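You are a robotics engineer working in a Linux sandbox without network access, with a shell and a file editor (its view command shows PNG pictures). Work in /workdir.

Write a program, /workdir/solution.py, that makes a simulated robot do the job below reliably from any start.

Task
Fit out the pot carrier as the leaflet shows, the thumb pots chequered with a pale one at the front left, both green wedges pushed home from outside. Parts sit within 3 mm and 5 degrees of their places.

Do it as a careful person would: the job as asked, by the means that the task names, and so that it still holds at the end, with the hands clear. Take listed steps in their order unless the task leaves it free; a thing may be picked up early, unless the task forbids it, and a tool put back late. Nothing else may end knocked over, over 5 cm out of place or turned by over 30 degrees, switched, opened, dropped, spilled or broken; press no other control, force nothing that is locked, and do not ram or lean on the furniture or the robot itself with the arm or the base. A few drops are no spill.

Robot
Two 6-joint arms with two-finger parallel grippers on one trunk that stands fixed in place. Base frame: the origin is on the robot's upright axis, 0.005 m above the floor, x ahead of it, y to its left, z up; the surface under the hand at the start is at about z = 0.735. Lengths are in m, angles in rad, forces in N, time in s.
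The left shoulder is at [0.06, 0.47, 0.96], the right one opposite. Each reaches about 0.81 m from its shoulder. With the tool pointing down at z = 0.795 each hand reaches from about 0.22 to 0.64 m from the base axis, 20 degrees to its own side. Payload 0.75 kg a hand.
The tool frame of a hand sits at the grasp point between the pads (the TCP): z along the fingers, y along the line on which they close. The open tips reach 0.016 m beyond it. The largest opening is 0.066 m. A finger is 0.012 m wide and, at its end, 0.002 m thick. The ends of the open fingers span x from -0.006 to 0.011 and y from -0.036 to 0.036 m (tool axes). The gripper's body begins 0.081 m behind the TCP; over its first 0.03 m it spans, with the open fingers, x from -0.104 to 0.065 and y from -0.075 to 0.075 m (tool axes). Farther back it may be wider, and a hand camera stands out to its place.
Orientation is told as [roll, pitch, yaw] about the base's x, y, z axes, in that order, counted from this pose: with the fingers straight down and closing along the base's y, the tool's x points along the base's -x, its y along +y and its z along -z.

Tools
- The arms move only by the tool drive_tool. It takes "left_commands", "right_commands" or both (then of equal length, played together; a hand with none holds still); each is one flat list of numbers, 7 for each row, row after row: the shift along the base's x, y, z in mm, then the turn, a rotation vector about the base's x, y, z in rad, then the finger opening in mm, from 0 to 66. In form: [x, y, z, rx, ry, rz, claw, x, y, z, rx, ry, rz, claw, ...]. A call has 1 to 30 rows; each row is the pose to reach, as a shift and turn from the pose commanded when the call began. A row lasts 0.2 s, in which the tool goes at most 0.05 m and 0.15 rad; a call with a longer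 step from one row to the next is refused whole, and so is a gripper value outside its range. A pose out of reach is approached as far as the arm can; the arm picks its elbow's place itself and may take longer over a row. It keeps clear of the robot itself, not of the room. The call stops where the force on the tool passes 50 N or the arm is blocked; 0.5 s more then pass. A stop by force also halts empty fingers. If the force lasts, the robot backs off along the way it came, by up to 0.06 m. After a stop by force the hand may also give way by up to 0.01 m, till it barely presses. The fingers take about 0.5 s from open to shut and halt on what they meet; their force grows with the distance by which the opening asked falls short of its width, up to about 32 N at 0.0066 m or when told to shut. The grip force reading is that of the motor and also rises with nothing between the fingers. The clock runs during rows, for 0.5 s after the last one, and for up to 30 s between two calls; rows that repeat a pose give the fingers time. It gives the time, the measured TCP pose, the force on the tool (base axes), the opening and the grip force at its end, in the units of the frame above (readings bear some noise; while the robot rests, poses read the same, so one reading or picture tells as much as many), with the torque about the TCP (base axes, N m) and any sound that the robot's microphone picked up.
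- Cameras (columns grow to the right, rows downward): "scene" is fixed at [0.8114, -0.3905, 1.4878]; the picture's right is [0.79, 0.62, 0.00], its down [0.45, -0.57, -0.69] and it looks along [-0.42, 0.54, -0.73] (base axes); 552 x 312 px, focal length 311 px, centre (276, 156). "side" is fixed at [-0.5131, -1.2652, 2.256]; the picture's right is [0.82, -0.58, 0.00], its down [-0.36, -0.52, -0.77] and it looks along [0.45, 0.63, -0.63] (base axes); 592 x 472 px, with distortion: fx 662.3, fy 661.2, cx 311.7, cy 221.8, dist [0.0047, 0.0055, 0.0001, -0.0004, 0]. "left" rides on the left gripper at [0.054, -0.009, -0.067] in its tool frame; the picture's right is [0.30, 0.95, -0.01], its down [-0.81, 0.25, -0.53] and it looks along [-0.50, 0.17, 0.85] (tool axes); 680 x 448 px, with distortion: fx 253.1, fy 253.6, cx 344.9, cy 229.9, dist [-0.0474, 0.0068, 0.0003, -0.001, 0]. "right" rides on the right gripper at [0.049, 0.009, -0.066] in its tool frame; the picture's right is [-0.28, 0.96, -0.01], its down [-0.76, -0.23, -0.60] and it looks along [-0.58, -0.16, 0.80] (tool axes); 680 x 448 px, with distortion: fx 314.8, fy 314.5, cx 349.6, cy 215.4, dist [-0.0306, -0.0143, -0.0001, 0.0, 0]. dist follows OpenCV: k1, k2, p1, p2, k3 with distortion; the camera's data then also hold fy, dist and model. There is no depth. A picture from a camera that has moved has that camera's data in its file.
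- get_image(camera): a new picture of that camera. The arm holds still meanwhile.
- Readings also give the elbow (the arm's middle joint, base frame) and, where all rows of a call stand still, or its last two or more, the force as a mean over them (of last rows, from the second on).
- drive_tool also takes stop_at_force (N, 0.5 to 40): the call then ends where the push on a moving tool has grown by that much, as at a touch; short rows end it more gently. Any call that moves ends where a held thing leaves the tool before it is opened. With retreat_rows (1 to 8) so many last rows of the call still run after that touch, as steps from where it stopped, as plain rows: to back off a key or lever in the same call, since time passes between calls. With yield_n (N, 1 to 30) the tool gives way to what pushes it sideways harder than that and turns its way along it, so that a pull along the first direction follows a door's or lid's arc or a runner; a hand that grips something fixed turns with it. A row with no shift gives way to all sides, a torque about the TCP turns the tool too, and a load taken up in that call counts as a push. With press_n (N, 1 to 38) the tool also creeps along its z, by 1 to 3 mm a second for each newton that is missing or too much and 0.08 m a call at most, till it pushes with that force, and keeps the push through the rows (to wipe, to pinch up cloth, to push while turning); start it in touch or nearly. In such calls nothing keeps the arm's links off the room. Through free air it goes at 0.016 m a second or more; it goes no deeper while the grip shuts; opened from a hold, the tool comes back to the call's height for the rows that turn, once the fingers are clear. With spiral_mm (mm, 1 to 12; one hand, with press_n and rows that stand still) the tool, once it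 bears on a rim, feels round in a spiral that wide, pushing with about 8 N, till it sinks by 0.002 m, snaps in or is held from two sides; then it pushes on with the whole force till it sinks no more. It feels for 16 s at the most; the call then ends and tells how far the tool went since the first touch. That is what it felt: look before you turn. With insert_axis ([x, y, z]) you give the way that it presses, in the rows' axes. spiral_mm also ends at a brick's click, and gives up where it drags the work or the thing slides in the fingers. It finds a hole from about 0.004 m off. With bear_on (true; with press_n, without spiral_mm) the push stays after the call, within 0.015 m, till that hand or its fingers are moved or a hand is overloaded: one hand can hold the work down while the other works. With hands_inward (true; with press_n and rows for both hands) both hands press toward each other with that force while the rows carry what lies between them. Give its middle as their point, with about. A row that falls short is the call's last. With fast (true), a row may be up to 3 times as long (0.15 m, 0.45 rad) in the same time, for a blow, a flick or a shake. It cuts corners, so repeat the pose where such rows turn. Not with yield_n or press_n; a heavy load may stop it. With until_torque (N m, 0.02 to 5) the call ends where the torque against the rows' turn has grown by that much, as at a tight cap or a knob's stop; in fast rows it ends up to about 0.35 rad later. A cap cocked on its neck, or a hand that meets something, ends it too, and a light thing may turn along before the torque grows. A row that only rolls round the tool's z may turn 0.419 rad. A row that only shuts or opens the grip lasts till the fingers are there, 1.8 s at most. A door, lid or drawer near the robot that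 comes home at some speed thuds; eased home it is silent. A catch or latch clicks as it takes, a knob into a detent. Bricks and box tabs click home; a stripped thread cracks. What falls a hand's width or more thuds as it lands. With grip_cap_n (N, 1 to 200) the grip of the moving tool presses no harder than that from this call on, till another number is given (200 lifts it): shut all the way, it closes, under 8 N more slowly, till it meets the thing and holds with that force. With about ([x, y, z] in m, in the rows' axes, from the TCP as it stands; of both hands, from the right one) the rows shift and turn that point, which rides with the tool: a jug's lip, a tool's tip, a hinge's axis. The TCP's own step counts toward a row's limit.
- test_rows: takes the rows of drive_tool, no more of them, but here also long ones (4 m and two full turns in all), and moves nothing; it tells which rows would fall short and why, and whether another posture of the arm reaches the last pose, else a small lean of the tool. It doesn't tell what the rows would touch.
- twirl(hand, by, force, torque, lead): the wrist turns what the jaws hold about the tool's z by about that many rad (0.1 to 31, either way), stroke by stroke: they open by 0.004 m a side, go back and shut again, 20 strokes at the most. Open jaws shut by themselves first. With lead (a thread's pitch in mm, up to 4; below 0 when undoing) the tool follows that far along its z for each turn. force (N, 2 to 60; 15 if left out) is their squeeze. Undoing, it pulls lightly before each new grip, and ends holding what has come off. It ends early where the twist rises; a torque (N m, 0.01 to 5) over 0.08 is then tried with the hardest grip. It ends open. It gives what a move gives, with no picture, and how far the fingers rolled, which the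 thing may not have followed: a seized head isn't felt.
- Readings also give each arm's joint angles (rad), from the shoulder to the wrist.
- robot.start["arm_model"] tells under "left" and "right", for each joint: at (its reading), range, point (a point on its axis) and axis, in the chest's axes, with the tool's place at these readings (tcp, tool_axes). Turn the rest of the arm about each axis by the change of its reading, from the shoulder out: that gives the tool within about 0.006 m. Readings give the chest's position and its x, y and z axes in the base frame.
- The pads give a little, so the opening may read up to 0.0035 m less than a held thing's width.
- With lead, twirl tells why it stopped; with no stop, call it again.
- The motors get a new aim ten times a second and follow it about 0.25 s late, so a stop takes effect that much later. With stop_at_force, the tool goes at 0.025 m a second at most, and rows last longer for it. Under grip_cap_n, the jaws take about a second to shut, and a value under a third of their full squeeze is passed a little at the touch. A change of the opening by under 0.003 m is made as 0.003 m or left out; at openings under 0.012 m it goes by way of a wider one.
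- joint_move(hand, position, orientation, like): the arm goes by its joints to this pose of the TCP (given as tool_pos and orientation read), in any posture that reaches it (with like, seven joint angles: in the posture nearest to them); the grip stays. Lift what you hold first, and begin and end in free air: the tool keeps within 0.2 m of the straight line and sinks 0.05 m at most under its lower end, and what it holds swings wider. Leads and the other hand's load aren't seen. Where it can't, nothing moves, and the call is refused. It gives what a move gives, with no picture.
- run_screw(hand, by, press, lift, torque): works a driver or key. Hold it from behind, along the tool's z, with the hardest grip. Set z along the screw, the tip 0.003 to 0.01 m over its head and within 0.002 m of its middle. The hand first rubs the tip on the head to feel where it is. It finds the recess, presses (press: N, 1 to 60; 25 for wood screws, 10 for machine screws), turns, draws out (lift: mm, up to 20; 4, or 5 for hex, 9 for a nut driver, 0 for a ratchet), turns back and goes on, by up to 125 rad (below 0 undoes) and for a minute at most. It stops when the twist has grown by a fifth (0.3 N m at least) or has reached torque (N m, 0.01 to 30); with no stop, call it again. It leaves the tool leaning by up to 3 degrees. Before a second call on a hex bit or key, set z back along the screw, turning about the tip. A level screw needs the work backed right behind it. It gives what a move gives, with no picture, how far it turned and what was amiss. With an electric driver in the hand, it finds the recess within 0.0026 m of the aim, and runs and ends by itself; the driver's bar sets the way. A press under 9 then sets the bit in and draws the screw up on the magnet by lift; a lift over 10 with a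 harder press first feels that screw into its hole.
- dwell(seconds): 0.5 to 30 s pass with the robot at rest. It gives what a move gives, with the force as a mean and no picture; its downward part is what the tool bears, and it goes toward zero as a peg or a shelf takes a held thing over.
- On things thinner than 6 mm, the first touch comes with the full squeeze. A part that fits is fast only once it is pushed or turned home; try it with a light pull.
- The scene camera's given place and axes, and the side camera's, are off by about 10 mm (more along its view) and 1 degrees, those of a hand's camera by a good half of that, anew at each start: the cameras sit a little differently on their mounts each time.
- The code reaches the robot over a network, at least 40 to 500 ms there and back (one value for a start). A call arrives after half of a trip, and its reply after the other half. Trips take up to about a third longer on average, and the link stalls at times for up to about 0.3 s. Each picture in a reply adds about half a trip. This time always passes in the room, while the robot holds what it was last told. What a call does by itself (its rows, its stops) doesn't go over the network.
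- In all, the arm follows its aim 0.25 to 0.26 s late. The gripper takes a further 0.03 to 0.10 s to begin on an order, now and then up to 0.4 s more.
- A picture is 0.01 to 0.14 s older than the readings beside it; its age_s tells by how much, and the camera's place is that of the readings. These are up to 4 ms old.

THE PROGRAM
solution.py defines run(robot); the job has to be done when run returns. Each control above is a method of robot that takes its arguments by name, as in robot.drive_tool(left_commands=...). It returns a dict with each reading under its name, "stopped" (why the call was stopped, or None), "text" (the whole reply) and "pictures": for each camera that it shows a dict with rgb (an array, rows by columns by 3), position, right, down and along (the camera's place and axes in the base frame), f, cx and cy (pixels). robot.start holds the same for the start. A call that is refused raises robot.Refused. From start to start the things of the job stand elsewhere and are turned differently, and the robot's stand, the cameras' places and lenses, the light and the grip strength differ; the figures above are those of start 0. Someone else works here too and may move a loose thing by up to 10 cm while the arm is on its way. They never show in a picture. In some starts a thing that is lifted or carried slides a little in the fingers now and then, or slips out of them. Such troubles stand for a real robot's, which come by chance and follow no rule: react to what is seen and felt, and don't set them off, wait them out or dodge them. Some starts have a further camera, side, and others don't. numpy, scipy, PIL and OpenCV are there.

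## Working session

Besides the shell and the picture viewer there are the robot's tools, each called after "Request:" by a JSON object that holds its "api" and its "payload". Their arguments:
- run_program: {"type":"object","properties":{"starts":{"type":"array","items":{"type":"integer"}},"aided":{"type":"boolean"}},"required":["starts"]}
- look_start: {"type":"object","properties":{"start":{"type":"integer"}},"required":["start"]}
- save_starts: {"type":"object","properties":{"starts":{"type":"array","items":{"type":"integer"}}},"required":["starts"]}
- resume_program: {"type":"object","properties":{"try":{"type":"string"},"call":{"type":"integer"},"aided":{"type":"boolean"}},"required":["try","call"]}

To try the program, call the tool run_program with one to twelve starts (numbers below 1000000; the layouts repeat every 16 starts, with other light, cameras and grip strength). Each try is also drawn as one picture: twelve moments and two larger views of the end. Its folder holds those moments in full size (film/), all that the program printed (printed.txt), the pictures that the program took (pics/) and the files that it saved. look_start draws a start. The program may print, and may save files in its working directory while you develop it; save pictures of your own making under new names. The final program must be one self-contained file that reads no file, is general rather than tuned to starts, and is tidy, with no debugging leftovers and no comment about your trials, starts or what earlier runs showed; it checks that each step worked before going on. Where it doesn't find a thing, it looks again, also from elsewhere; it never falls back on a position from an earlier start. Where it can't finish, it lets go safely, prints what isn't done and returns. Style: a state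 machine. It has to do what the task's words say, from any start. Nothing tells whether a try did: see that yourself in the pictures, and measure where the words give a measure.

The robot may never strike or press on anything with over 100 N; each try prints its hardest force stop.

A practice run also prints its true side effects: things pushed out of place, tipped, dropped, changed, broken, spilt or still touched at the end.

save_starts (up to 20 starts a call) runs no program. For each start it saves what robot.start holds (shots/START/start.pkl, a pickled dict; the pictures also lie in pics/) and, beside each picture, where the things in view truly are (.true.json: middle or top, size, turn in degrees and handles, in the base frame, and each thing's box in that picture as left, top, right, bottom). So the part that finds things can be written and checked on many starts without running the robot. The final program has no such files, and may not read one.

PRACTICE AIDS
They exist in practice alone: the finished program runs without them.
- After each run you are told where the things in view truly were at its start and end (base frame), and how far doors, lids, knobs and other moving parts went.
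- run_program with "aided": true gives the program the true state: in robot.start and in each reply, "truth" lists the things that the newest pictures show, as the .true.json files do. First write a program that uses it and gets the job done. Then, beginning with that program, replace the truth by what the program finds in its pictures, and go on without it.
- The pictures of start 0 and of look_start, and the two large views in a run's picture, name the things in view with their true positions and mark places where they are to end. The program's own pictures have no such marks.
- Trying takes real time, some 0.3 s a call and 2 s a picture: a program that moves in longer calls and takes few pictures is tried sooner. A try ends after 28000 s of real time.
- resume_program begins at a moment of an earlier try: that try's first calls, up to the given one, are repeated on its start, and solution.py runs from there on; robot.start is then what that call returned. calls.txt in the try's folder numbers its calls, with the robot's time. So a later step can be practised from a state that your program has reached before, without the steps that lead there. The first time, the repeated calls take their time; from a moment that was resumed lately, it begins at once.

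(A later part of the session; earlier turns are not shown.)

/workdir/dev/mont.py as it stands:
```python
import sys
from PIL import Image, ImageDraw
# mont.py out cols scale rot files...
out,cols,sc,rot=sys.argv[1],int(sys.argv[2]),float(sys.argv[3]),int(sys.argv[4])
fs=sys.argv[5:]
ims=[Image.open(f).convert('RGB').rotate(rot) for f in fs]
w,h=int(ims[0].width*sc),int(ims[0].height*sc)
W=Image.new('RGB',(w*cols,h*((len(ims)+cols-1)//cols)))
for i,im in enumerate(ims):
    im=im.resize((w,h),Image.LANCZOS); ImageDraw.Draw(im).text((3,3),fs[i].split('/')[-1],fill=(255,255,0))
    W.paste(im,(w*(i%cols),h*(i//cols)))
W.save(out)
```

View /workdir/v/a.png

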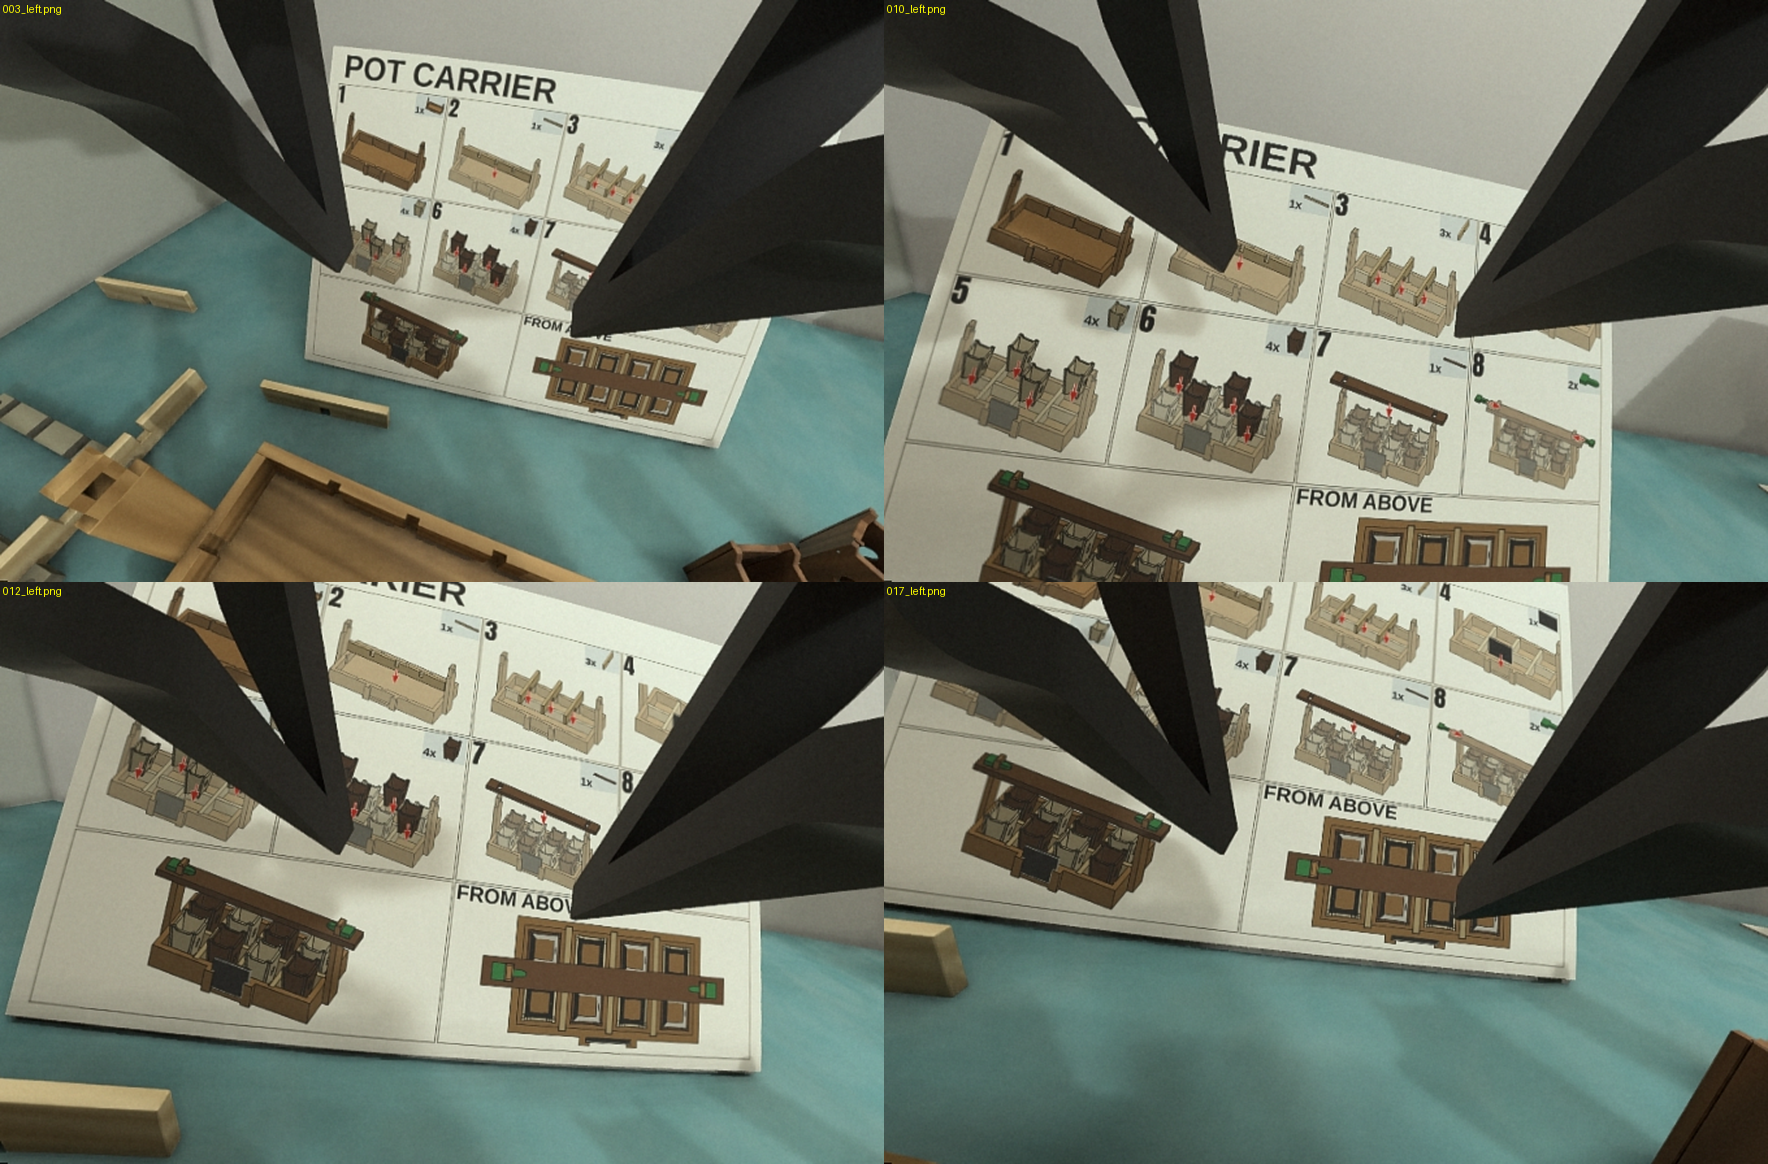

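View /workdir/v/b.png

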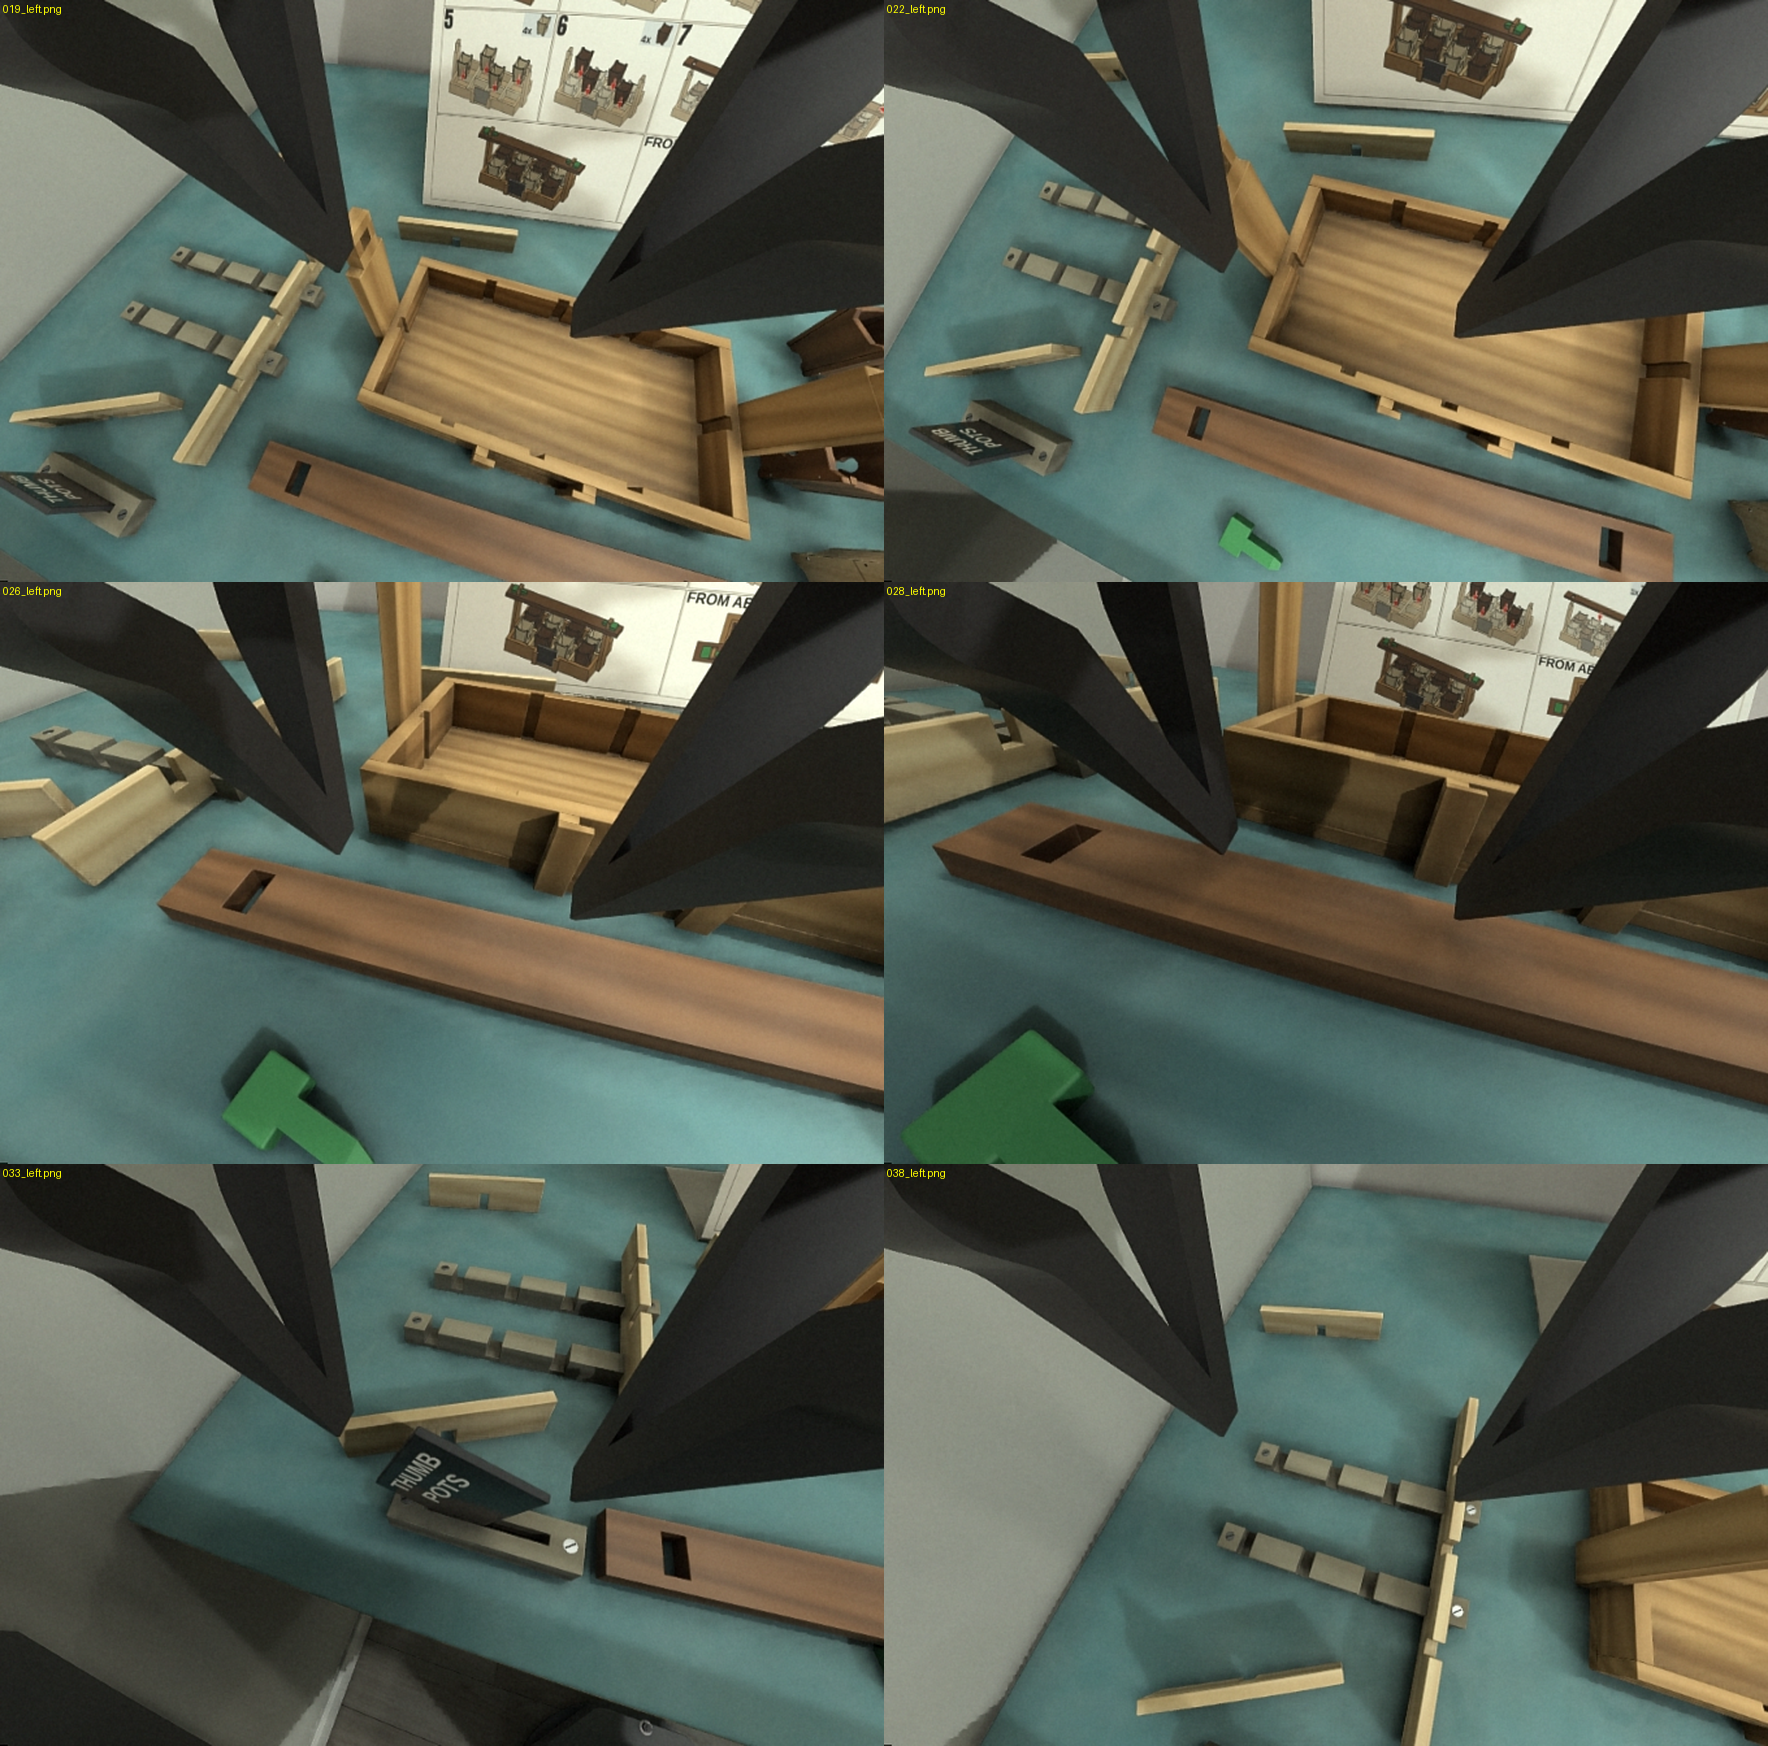

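```bash
cd /workdir
cat > dev/base0.py <<'E'
import numpy as np, pickle, time
from scipy.spatial.transform import Rotation as Rot
np.set_printoptions(suppress=True,linewidth=200)
R0=np.diag([-1.,1,-1])
def ori2R(o): return Rot.from_euler('xyz',o).as_matrix()@R0
def rz(a): c,s=np.cos(a),np.sin(a); return np.array([[c,-s,0],[s,c,0],[0,0,1.]])
def ry(a): c,s=np.cos(a),np.sin(a); return np.array([[c,0,s],[0,1.,0],[-s,0,c]])
def rx(a): c,s=np.cos(a),np.sin(a); return np.array([[1.,0,0],[0,c,-s],[0,s,c]])
SH={'left':np.array([0.0602,0.4699,0.9598]),'right':np.array([0.0602,-0.4701,0.9598])}
UP=np.hypot(.3,.06);UO=np.arctan2(.06,.3);FO=.3;HA=.1997
LO=np.array([-3.05,-1.81,.035,-3.05,-1.83,-3.05]);HI=np.array([3.05,1.22,3.1,3.05,2.199,3.05])
def fk(h,q):
    A=rz(q[0]);B=A@ry(q[1]+q[2]);R=B@rz(q[3])@ry(q[4])@rz(q[5])
    return SH[h]+A@ry(q[1]+UO)[:,2]*UP+B[:,2]*FO+R[:,2]*HA,R
def ik(h,p,R):
    w=p-R[:,2]*HA-SH[h];a=np.arctan2(w[1],w[0]);r=np.hypot(w[0],w[1]);d=np.linalg.norm(w)
    c=(d*d-UP*UP-FO*FO)/(2*UP*FO)
    if c>1: return None
    e=np.arccos(c);u=np.arctan2(r,w[2])-np.arctan2(FO*np.sin(e),UP+FO*np.cos(e))
    M=(rz(a)@ry(u+e)).T@R
    return np.array([a,u-UO,e+UO,np.arctan2(M[1,2],M[0,2]),np.arccos(np.clip(M[2,2],-1,1)),np.arctan2(M[2,1],-M[2,0])])
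LOG=[]
def call(robot,name,tag='',**kw):
    t=time.time();r=getattr(robot,name)(**kw)
    e={k:v for k,v in r.items() if k!='pictures'}
    e['pictures']={c:{k:v for k,v in p.items() if k!='rgb'} for c,p in r.get('pictures',{}).items()}
    e.update(call=name,kw=kw,tag=tag,wall=time.time()-t);LOG.append(e);return r
class Arm:
    def __init__(s,robot,hand):
        s.robot=robot;s.hand=hand;s.last=robot.start
        s.p,s.R=s.meas();s.claw=66
        c=robot.start['pictures'][hand]
        s.Rc=s.R.T@np.array([c['right'],c['down'],c['along']]).T;s.pc=s.R.T@(c['position']-s.p)
    def meas(s):
        return np.array(s.last[s.hand+'_tool_pos']),ori2R(s.last[s.hand+'_orientation'])
    def go(s,p,o=None,claw=None,step=0.04,hold=0,tag='',quiet=False,**kw):
        p=np.array(p,float);R=s.R if o is None else (ori2R(o) if len(np.ravel(o))==3 else o)
        if claw is not None: s.claw=claw
        d=p-s.p;rv=Rot.from_matrix(R@s.R.T).as_rotvec()
        n=int(max(1,np.ceil(np.linalg.norm(d)/step),np.ceil(np.linalg.norm(rv)/0.13)))
        q0=ik(s.hand,s.p,s.R)
        for i in range(1,n+1):
            q=ik(s.hand,s.p+d*i/n,Rot.from_rotvec(rv*i/n).as_matrix()@s.R)
            if q is None or q[2]<.4 or (q<LO+.03).any() or (q>HI-.03).any() or abs(q-q0).max()>1:
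                print('SKIP',tag,p.round(3),q);return None
            q0=q
        rows=[]
        for i in list(range(1,n+1))+[n]*hold: rows+=list(d*1000*i/n)+list(rv*i/n)+[s.claw]
        r=call(s.robot,'drive_tool',tag,**{s.hand+'_commands':[float(x) for x in rows]},**kw)
        s.last=r;s.p=p;s.R=R;LOG[-1].update(cp=p,cR=R,hand=s.hand)
        mp,mR=s.meas()
        if not quiet: print(s.hand,tag,p.round(3),'err mm',((mp-p)*1000).round(1),'dq',((ik(s.hand,mp,mR)-q)*1000).round(1),r['stopped'],r['text'][:r['text'].find('time:')])
        return r
    def look(s,tgt,dist,yaw,tilt,tag='',roll=0):
        "camera looks at tgt along azimuth yaw, tilt from vertical"
        ray=s.Rc@np.array([0,-.25,1]);ray/=np.linalg.norm(ray)
        a=np.arctan2(-ray[0],ray[2])
        R=rz(yaw)@rx(roll)@ry(a-tilt)@R0
        p=np.array(tgt)-R@ray*dist-R@s.pc
        if s.go(p,R,tag=tag,hold=1) is not None: s.snap(tag)
    def snap(s,tag=''):
        call(s.robot,'get_image',tag,camera=s.hand)
def save():
    pickle.dump(LOG,open('log.pkl','wb'))
E
cat dev/base0.py > solution.py; cat >> solution.py <<'E'
def run(robot):
    L=Arm(robot,'left');R=Arm(robot,'right')
    d=np.radians
    R.go([0.3,-0.3,1.0],[0,0,0])
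    C=np.array([0.472,0.152,0.775])
    L.go([0.42,0.2,0.98],[0,0,0])
    for yaw,tilt,dist,roll in [(0,10,.26,0),(0,30,.3,0),(0,50,.36,0),(30,30,.3,0),(60,20,.28,0),(90,10,.28,0),(40,0,.28,0),(0,0,.28,.3),(0,0,.28,-.3),(-30,30,.3,0),(-60,35,.32,0),(-90,30,.32,0),(-90,5,.26,0),(-130,10,.28,0),(-170,5,.26,0),(-180,18,.26,0),(-100,10,.3,0),(-30,10,.33,0)]:
        L.look(C,dist,d(yaw),d(tilt),'car',roll)
    L.go([0.45,0.16,0.95],[0,0,0])
    L.look([0.405,0.152,0.775],.13,0,d(0),'holder')
    L.look([0.405,0.152,0.775],.13,0,d(30),'holder')
    L.look([0.405,0.18,0.775],.13,d(-60),d(15),'holder')
    L.go([0.45,0.16,0.86],[0,0,0])
    L.look([0.53,0.18,0.765],.15,0,d(35),'groove')
    L.go([0.45,0.18,0.96],[0,0,0])
    P=np.array([0.472,0.284,0.875])
    L.look(P,.14,0,d(10),'post')
    L.look(P,.14,d(50),d(45),'post')
    L.look(P,.14,d(0),d(65),'post')
    L.look(P,.14,d(-45),d(65),'post')
    L.look(P,.14,d(-90),d(70),'post')
    L.look(P,.14,d(-90),d(25),'post')
    L.go([0.42,0.3,0.97],[0,0,0])
    L.go([0.58,0.2,0.98],[0,-0.8,-.2])
    for c in (66,50,34,20,8,0):
        L.go(L.p,claw=c,hold=3,tag='finger');L.snap('finger')
    L.go([0.45,0.2,0.95],[0,0.2,0],claw=66)
    q0=ik('left',L.p,L.R)
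    for j in range(6):
        amp=[.03,.03,.03,.08,.05,.08][j]
        for k in [1,2,3,4,3,2,1,0,-1,-2,-3,-4,-3,-2,-1,0]:
            q=q0.copy();q[j]+=amp*k/4
            L.go(*fk('left',q),tag=f'ramp{j}',quiet=True)
            if k in (4,0,-4): L.snap(f'ramp{j}')
    call(robot,'dwell','dw',seconds=5)
    save()
E
```

```text
(no output)
```

Request:
{"api": "run_program", "payload": {"starts": [0], "aided": true}}

```text
start 0: the program ran to its end; ended at 177 s after 191 calls; force stops 0; side effects: none; picture: runs/003_start0/film.png
truly, at the start (base frame, m): pot carrier middle [0.472, 0.152, 0.812], turned -90.0 degrees; long divider middle [0.451, 0.384, 0.754], turned 1.0 degrees; black sign middle [0.284, 0.447, 0.766], turned -89.0 degrees; short divider middle [0.332, 0.482, 0.75], turned 118.0 degrees; short divider middle [0.634, 0.538, 0.75], turned -79.0 degrees; short divider middle [0.595, 0.262, 0.75], turned -81.0 degrees; pale thumb pot middle [0.291, -0.017, 0.769], turned -68.0 degrees; dark thumb pot middle [0.57, -0.071, 0.769], turned -164.0 degrees; dark thumb pot middle [0.403, -0.127, 0.769], turned -84.0 degrees; pale thumb pot middle [0.407, -0.048, 0.769], turned -67.0 degrees; pale thumb pot middle [0.475, -0.122, 0.769], turned -89.0 degrees; dark thumb pot middle [0.474, -0.028, 0.769], turned -89.0 degrees; dark thumb pot middle [0.61, -0.156, 0.769], turned -42.0 degrees; pale thumb pot middle [0.318, -0.135, 0.769], turned 77.0 degrees; carrier handle middle [0.359, 0.172, 0.741], turned -86.0 degrees; locking wedge middle [0.291, 0.239, 0.739], turned -98.0 degrees
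truly, at the end (base frame, m): pot carrier middle [0.472, 0.152, 0.812], turned -90.0 degrees; long divider middle [0.451, 0.384, 0.754], turned 1.0 degrees; black sign middle [0.284, 0.447, 0.766], turned -89.0 degrees; short divider middle [0.332, 0.482, 0.75], turned 118.0 degrees; short divider middle [0.634, 0.538, 0.75], turned -79.0 degrees; short divider middle [0.595, 0.262, 0.75], turned -81.0 degrees; pale thumb pot middle [0.291, -0.017, 0.769], turned -68.0 degrees; dark thumb pot middle [0.57, -0.071, 0.769], turned -164.0 degrees; dark thumb pot middle [0.403, -0.127, 0.769], turned -84.0 degrees; pale thumb pot middle [0.407, -0.048, 0.769], turned -67.0 degrees; pale thumb pot middle [0.475, -0.122, 0.769], turned -89.0 degrees; dark thumb pot middle [0.474, -0.028, 0.769], turned -89.0 degrees; dark thumb pot middle [0.61, -0.156, 0.769], turned -42.0 degrees; pale thumb pot middle [0.318, -0.135, 0.769], turned 77.0 degrees; carrier handle middle [0.359, 0.172, 0.741], turned -86.0 degrees; locking wedge middle [0.291, 0.239, 0.739], turned -98.0 degrees
43.1 -35.4  -7.8  50.3   1. ] None 
left car [0.496 0.168 0.956] err mm [-1.7  2.2 -2.3] dq [  0.1  19.6 -26.5   4.1  39.5  -5.2] None 
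left car [0.453 0.161 0.997] err mm [ -0.5   1.3 -16.6] dq [  7.9  38.3  -8.9 -16.5  19.4   9.6] None 
left car [0.451 0.137 1.026] err mm [-1.3  0.3 -1.7] dq [  1.7 -14.9  33.8  -8.1 -18.3   2.4] None 
left  [0.45 0.16 0.95] err mm [ -2.2   1.1 -12.3] dq [ 0.9 17.6 12.1 -4.8 -4.2  5.8] None 
left holder [0.438 0.149 0.825] err mm [-4.3  2.4 -1.4] dq [ -3.  -19.2  40.9   3.8 -25.3  -9.3] None 
left holder [0.409 0.149 0.835] err mm [ -3.9   3.2 -10.5] dq [-1.3 16.9  9.5  0.4 -3.3 -0.9] None 
left holder [0.412 0.162 0.832] err mm [-4.6  2.4 -0.2] dq [  3.8  -9.3  17.8 -17.1  -0.1   9.6] None 
left  [0.45 0.16 0.86] err mm [-5.1  2.4 -1.3] dq [ -2.1 -15.2  31.8  -1.3 -15.1   3.4] None 
left groove [0.517 0.175 0.841] err mm [-1.5  0.5  1.6] dq [ 1.1 -8.3  8.7 -7.  -2.5  5.6] None 
left  [0.45 0.18 0.96] err mm [ -2.1   1.4 -15.7] dq [ -1.2  18.8  22.4   2.2 -15.7  -3.4] None 
left post [0.494 0.28  0.94 ] err mm [-2.3  2.4 -1.1] dq [  5.  -10.8  21.9  -5.3 -11.2   2. ] None 
left post [0.463 0.267 0.941] err mm [-0.7  0.2 -4.4] dq [-2.8  6.3  7.8  7.  -6.1 -2. ] None 
left post [0.432 0.28  0.93 ] err mm [-1.1  1.1 -4. ] dq [-0.5  6.9  2.8 -3.9  2.4  5. ] None 
SKIP post [0.44  0.309 0.93 ] [-0.42156643 -0.06148738  2.36063469 -1.58166429  0.02033033  1.59978785]
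SKIP post [0.468 0.329 0.927] [-0.39137331 -0.03823356  2.35505811 -2.04133104  0.08967413  2.09078994]
left post [0.468 0.279 0.943] err mm [-2.6  2.7 -0.9] dq [  9.5   2.3   0.5 -13.6  18.    3.6] None 
left  [0.42 0.3  0.97] err mm [ 0.4  0.3 -5.6] dq [ 3.4 11.9  3.  -4.8 -4.9  4.7] None 
left  [0.58 0.2  0.98] err mm [-4.6  3.3 -5.3] dq [  3.7  -8.5  24.2 -15.7  -5.2  10.1] None 
left finger [0.58 0.2  0.98] err mm [-3.7  3.1 -4.7] dq [  4.8  -7.6  22.2 -16.7  -8.2  14.8] None 
left finger [0.58 0.2  0.98] err mm [-3.5  2.3 -4.1] dq [  5.   -8.4  23.3 -18.1 -14.5  17.4] None 
left finger [0.58 0.2  0.98] err mm [-3.2  2.3 -3.7] dq [  3.8  -6.7  18.1 -16.1  -6.7  13.6] None 
left finger [0.58 0.2  0.98] err mm [-3.5  2.2 -4.2] dq [  2.8  -5.9  17.6 -15.   -4.   13.3] None 
left finger [0.58 0.2  0.98] err mm [-3.3  1.  -3.5] dq [  2.8  -6.4  18.  -18.7 -10.7  19.4] None 
left finger [0.58 0.2  0.98] err mm [-3.3  1.  -3.6] dq [  2.8  -6.3  18.2 -18.5 -10.9  19.1] None 
left  [0.45 0.2  0.95] err mm [-2.6  1.9 -1.3] dq [ -1.9 -13.9  27.3   5.6 -15.8   3.7] None
```

```bash
cd /workdir; cat > dev/ld.py <<'E'
import pickle,glob,sys,numpy as np,cv2
sys.path.insert(0,'/workdir/dev')
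def load(run):
    d=glob.glob(f'/workdir/runs/{run:03d}_*')[0]
    L=pickle.load(open(d+'/log.pkl','rb'))
    fs=[f for f in sorted(glob.glob(d+'/pics/*.png'),key=lambda f:int(f.split('/')[-1].split('_')[0])) if not f.split('/')[-1].startswith('000')]
    k=0;last=None
    for e in L:
        if e['call']=='get_image':
            e['file']=fs[k];k+=1;e['last']=last
        elif 'time' in e: last=e
    return L
def pic(e):
    c=e['kw']['camera'];p=dict(e['pictures'][c]);p['rgb']=cv2.imread(e['file'])[:,:,::-1].copy();return p
E
python3 - <<'E'
import sys;sys.path.insert(0,'dev')
from base0 import *;from ld import *
L=load(3)
m=np.array([-1,1,1,-1,1,-1])
d=[]
for e in L:
    if e.get('hand')=='left':
        q=ik('left',np.array(e['left_tool_pos']),ori2R(e['left_orientation']))
        qr=np.array(e['left_joint angles'])[[0,1,3,4,5,6]]*m
        p,R=fk('left',qr)
        d.append(np.r_[(np.array(e['left_tool_pos'])-p)*1000,Rot.from_matrix(ori2R(e['left_orientation'])@R.T).as_rotvec()*1000])
d=np.array(d);print(d.mean(0).round(2),d.std(0).round(2))
q0=ik('left',np.array([0.45,0.2,0.95]),ori2R([0,.2,0]))
for e in L:
    if e['tag'] in('ramp0','ramp1','ramp3') and e['call']=='drive_tool':
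        q=ik('left',np.array(e['left_tool_pos']),ori2R(e['left_orientation']));qc=ik('left',e['cp'],e['cR'])
        j=int(e['tag'][-1])
        print(j,'%5.1f'%((qc-q0)[j]*1000),((q-q0)*1000).round(0),((np.array(e['left_tool_pos'])-e['cp'])*1000).round(1),e['left_wrist_force'],e['time'])
print([(n,np.mean([e['wall'] for e in L if e['call']==n]).round(2)) for n in('drive_tool','get_image','dwell')])
print(L[-2]['left_tool_pos'] if 'left_tool_pos' in L[-2] else L[-3]['left_tool_pos'],L[-1]['left_tool_pos'])
print([ (e['tag'],e['file'][-12:-9]) for e in L if 'file' in e])
E
```

```text
[-0.46  0.34  0.44 -0.02 -0.67  0.9 ] [0.21 0.28 0.35 0.99 1.18 0.93]
0   7.5 [  7. -10.  21.  -1.  -9.   2.] [-2.9  1.4 -1.2] [-4.3, 2.9, -1.6] 84.4
0  15.0 [ 13. -10.  21.  -2. -10.   2.] [-3.3  0.3 -1.2] [-3.2, 2.8, -1.1] 85.3
0  22.5 [ 22. -11.  22.  -3. -11.   2.] [-2.9  1.  -1.2] [-3.1, 1.5, -0.5] 86.1
0  30.0 [28. -9. 20. -2. -8.  1.] [-3.2  0.5 -1.1] [-1.9, 0.9, 0.4] 87.0
0  22.5 [ 27. -10.  21.  -2.  -9.  -2.] [-1.7  3.1 -1.1] [-4.2, 2.2, 0.9] 88.0
0  15.0 [ 18. -11.  23.  -1. -11.  -2.] [-2.   2.4 -1.1] [-1.5, 1.6, -0.4] 88.9
0   7.5 [ 10. -10.  21.   1.  -9.  -3.] [-1.9  2.6 -0.9] [-3.0, 1.7, -0.5] 89.7
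0   0.0 [  6. -12.  24.  -4. -12.  -4.] [-1.5  3.3 -0.9] [-4.9, 3.5, -2.0] 90.6
0  -7.5 [ -5. -10.  20.  -2.  -8.  -4.] [-2.1  2.3 -0.9] [-3.2, 2.5, -0.4] 91.6
0 -15.0 [-12. -10.  21.  -2.  -9.  -2.] [-2.1  2.3 -1.1] [-3.6, 2.3, -0.7] 92.5
0 -22.5 [-15. -11.  21.  -3. -10.  -2.] [-0.7  3.7 -0.7] [-3.5, 2.4, -0.4] 93.4
0 -30.0 [-27. -10.  19.  -1.  -9.  -3.] [-1.4  2.4 -0.7] [-3.0, 1.9, -0.2] 94.2
0 -22.5 [-27.  -9.  17.   1.  -7.  -3.] [-3.2  0.  -0.7] [-1.2, 1.8, -0.2] 95.3
0 -15.0 [-14.  -9.  19.  -3.  -9.   0.] [-2.3  1.1 -0.8] [-3.0, 1.6, -0.9] 96.1
0  -7.5 [ -9.  -9.  19.  -2. -10.   1.] [-2.6  0.4 -0.9] [-0.9, 0.6, 1.0] 97.0
0   0.0 [ -3.  -9.  18.   0. -10.   0.] [-2.6  0.1 -0.7] [-1.3, -0.7, 0.8] 97.8
1   7.5 [ -1.  -3.  16.  -2. -10.   1.] [-1.7  0.4  0.8] [-2.8, 1.4, -0.7] 98.9
1  15.0 [ 1.  7. 18. -2. -6. -1.] [-2.5  1.5 -1.1] [-5.3, 3.5, -1.6] 99.7
1  22.5 [ -0.   8.  17.  -2. -10.  -2.] [-1.7  0.6  2.5] [-0.6, -0.2, 0.6] 100.6
1  30.0 [ -0.  17.  17.  -2. -11.  -1.] [-1.8  0.5  1.1] [-2.7, 2.2, -0.6] 101.4
1  22.5 [-0. 18. 17. -1. -8. -0.] [-2.1  0.9 -2.6] [-1.5, 1.1, -1.1] 102.5
1  15.0 [-0. 18. 17. -1. -8. -0.] [-2.2  1.1 -6.2] [2.7, -1.1, 1.1] 103.3
1   7.5 [ 1. 18. 18. -1. -9.  1.] [-2.2  1.6 -9.9] [2.5, -1.8, -0.6] 104.1
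1   0.0 [ 1. 16. 16. -2. -7.  1.] [ -2.2   1.5 -12.1] [5.0, -2.8, 0.5] 105.0
1  -7.5 [ 2. 12. 18. -2. -8.  2.] [ -2.4   1.9 -14.2] [2.1, -1.7, -1.2] 106.0
1 -15.0 [ 1.  2. 17. -2. -7.  1.] [ -2.3   1.5 -12.8] [4.5, -2.7, -1.1] 106.9
1 -22.5 [ 1.  0. 17. -2. -5.  1.] [ -2.5   1.8 -15.4] [0.8, -0.2, -2.6] 107.7
1 -30.0 [  2. -10.  17.  -2.  -7.   0.] [ -2.    1.5 -14. ] [2.1, -0.9, -1.0] 108.6
1 -22.5 [  2. -10.  17.  -2.  -7.   0.] [ -2.    1.6 -10.5] [2.4, -1.7, -0.9] 109.6
1 -15.0 [ 1. -9. 16. -2. -7. -0.] [-1.9  1.3 -7. ] [-0.6, 0.3, -0.6] 110.5
1  -7.5 [  1.  -9.  16.  -3. -12.   0.] [-1.1  0.8 -3.8] [2.0, -0.7, 1.4] 111.4
1   0.0 [ 1. -5. 13. -2. -4. -0.] [-1.8  1.1 -0.8] [-5.7, 3.2, -1.9] 112.2
3  20.0 [  1.  -6.  13.  13. -11.   1.] [-1.2 -0.2 -0.8] [1.7, -1.6, 0.7] 127.7
3  40.0 [ 1. -5. 13. 36. -9.  0.] [-1.2  0.4 -1.3] [0.5, 0.0, 0.6] 128.5
3  60.0 [  1.  -6.  15.  56. -10.   0.] [-1.4  0.4 -1.3] [0.6, -0.7, 1.2] 129.3
3  80.0 [ 1. -5. 12. 76. -9.  1.] [-1.1  0.4 -1.4] [0.9, -0.5, -0.4] 130.2
3  60.0 [ 2. -5. 13. 63. -9. -0.] [-0.4  1.7 -1.3] [2.3, -1.3, 0.8] 131.3
3  40.0 [ 1. -6. 13. 39. -3.  1.] [-1.8  1.7 -0.9] [-5.6, 2.9, -1.0] 132.2
3  20.0 [ 1. -6. 13. 24. -5.  1.] [-0.9  2.1 -0.9] [-2.1, 1.3, 0.5] 133.0
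3   0.0 [ 1. -5. 12. -1. -6. -0.] [-1.2  1.  -1. ] [2.1, -0.7, 1.0] 133.9
3 -20.0 [  2.  -5.  13. -19. -10.  -0.] [-0.3  1.4 -1.4] [-0.2, 0.6, 0.9] 135.1
3 -40.0 [  2.  -5.  12. -39.  -5.   0.] [-0.9  1.8 -1.1] [-1.8, 0.8, -0.7] 136.0
3 -60.0 [  1.  -4.  11. -61.  -4.   1.] [-1.2  1.2 -1. ] [0.3, 0.3, 0.1] 136.9
3 -80.0 [  2.  -7.  17. -78. -13.  -1.] [-0.4  1.7 -2. ] [0.1, 1.3, 0.4] 138.0
3 -60.0 [  1.  -6.  17. -65. -11.  -3.] [-1.7  0.3 -1.9] [-2.4, 1.4, -0.7] 139.0
3 -40.0 [  1.  -6.  17. -44. -11.  -2.] [-1.7  0.6 -1.9] [-1.7, 0.2, -0.1] 139.9
3 -20.0 [  2.  -5.  15. -23.  -9.  -2.] [-1.2  1.  -1.9] [-0.8, 1.1, 0.1] 140.7
3   0.0 [ 1. -5. 15. -8. -7. -3.] [-2.1  0.2 -1.5] [-0.2, 0.2, 0.5] 141.8
[('drive_tool', np.float64(0.58)), ('get_image', np.float64(0.66)), ('dwell', np.float64(2.29))]
[0.4491, 0.2015, 0.9483] [0.4491, 0.2015, 0.9483]
[('car', '004'), ('car', '007'), ('car', '009'), ('car', '012'), ('car', '014'), ('car', '016'), ('car', '019'), ('car', '021'), ('car', '023'), ('car', '026'), ('car', '028'), ('car', '030'), ('car', '033'), ('car', '035'), ('car', '037'), ('car', '040'), ('car', '042'), ('holder', '046'), ('holder', '048'), ('holder', '051'), ('groove', '054'), ('post', '058'), ('post', '060'), ('post', '063'), ('post', '065'), ('finger', '070'), ('finger', '073'), ('finger', '075'), ('finger', '077'), ('finger', '080'), ('finger', '082'), ('ramp0', '089'), ('ramp0', '095'), ('ramp0', '100'), ('ramp0', '106'), ('ramp1', '112'), ('ramp1', '117'), ('ramp1', '123'), ('ramp1', '129'), ('ramp2', '134'), ('ramp2', '140'), ('ramp2', '145'), ('ramp2', '151'), ('ramp3', '156'), ('ramp3', '162'), ('ramp3', '167'), ('ramp3', '173'), ('ramp4', '178'), ('ramp4', '184'), ('ramp4', '189'), ('ramp4', '195'), ('ramp5', '200'), ('ramp5', '205'), ('ramp5', '211'),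 ('ramp5', '216')]
```

```bash
cd /workdir; P=runs/003_start0/pics; python3 dev/mont.py v/b.png 3 1.0 180 $P/004_left.png $P/033_left.png $P/046_left.png $P/048_left.png $P/051_left.png $P/054_left.png $P/058_left.png $P/060_left.png $P/065_left.png $P/070_left.png $P/077_left.png $P/080_left.png
```

```text
(no output)
```

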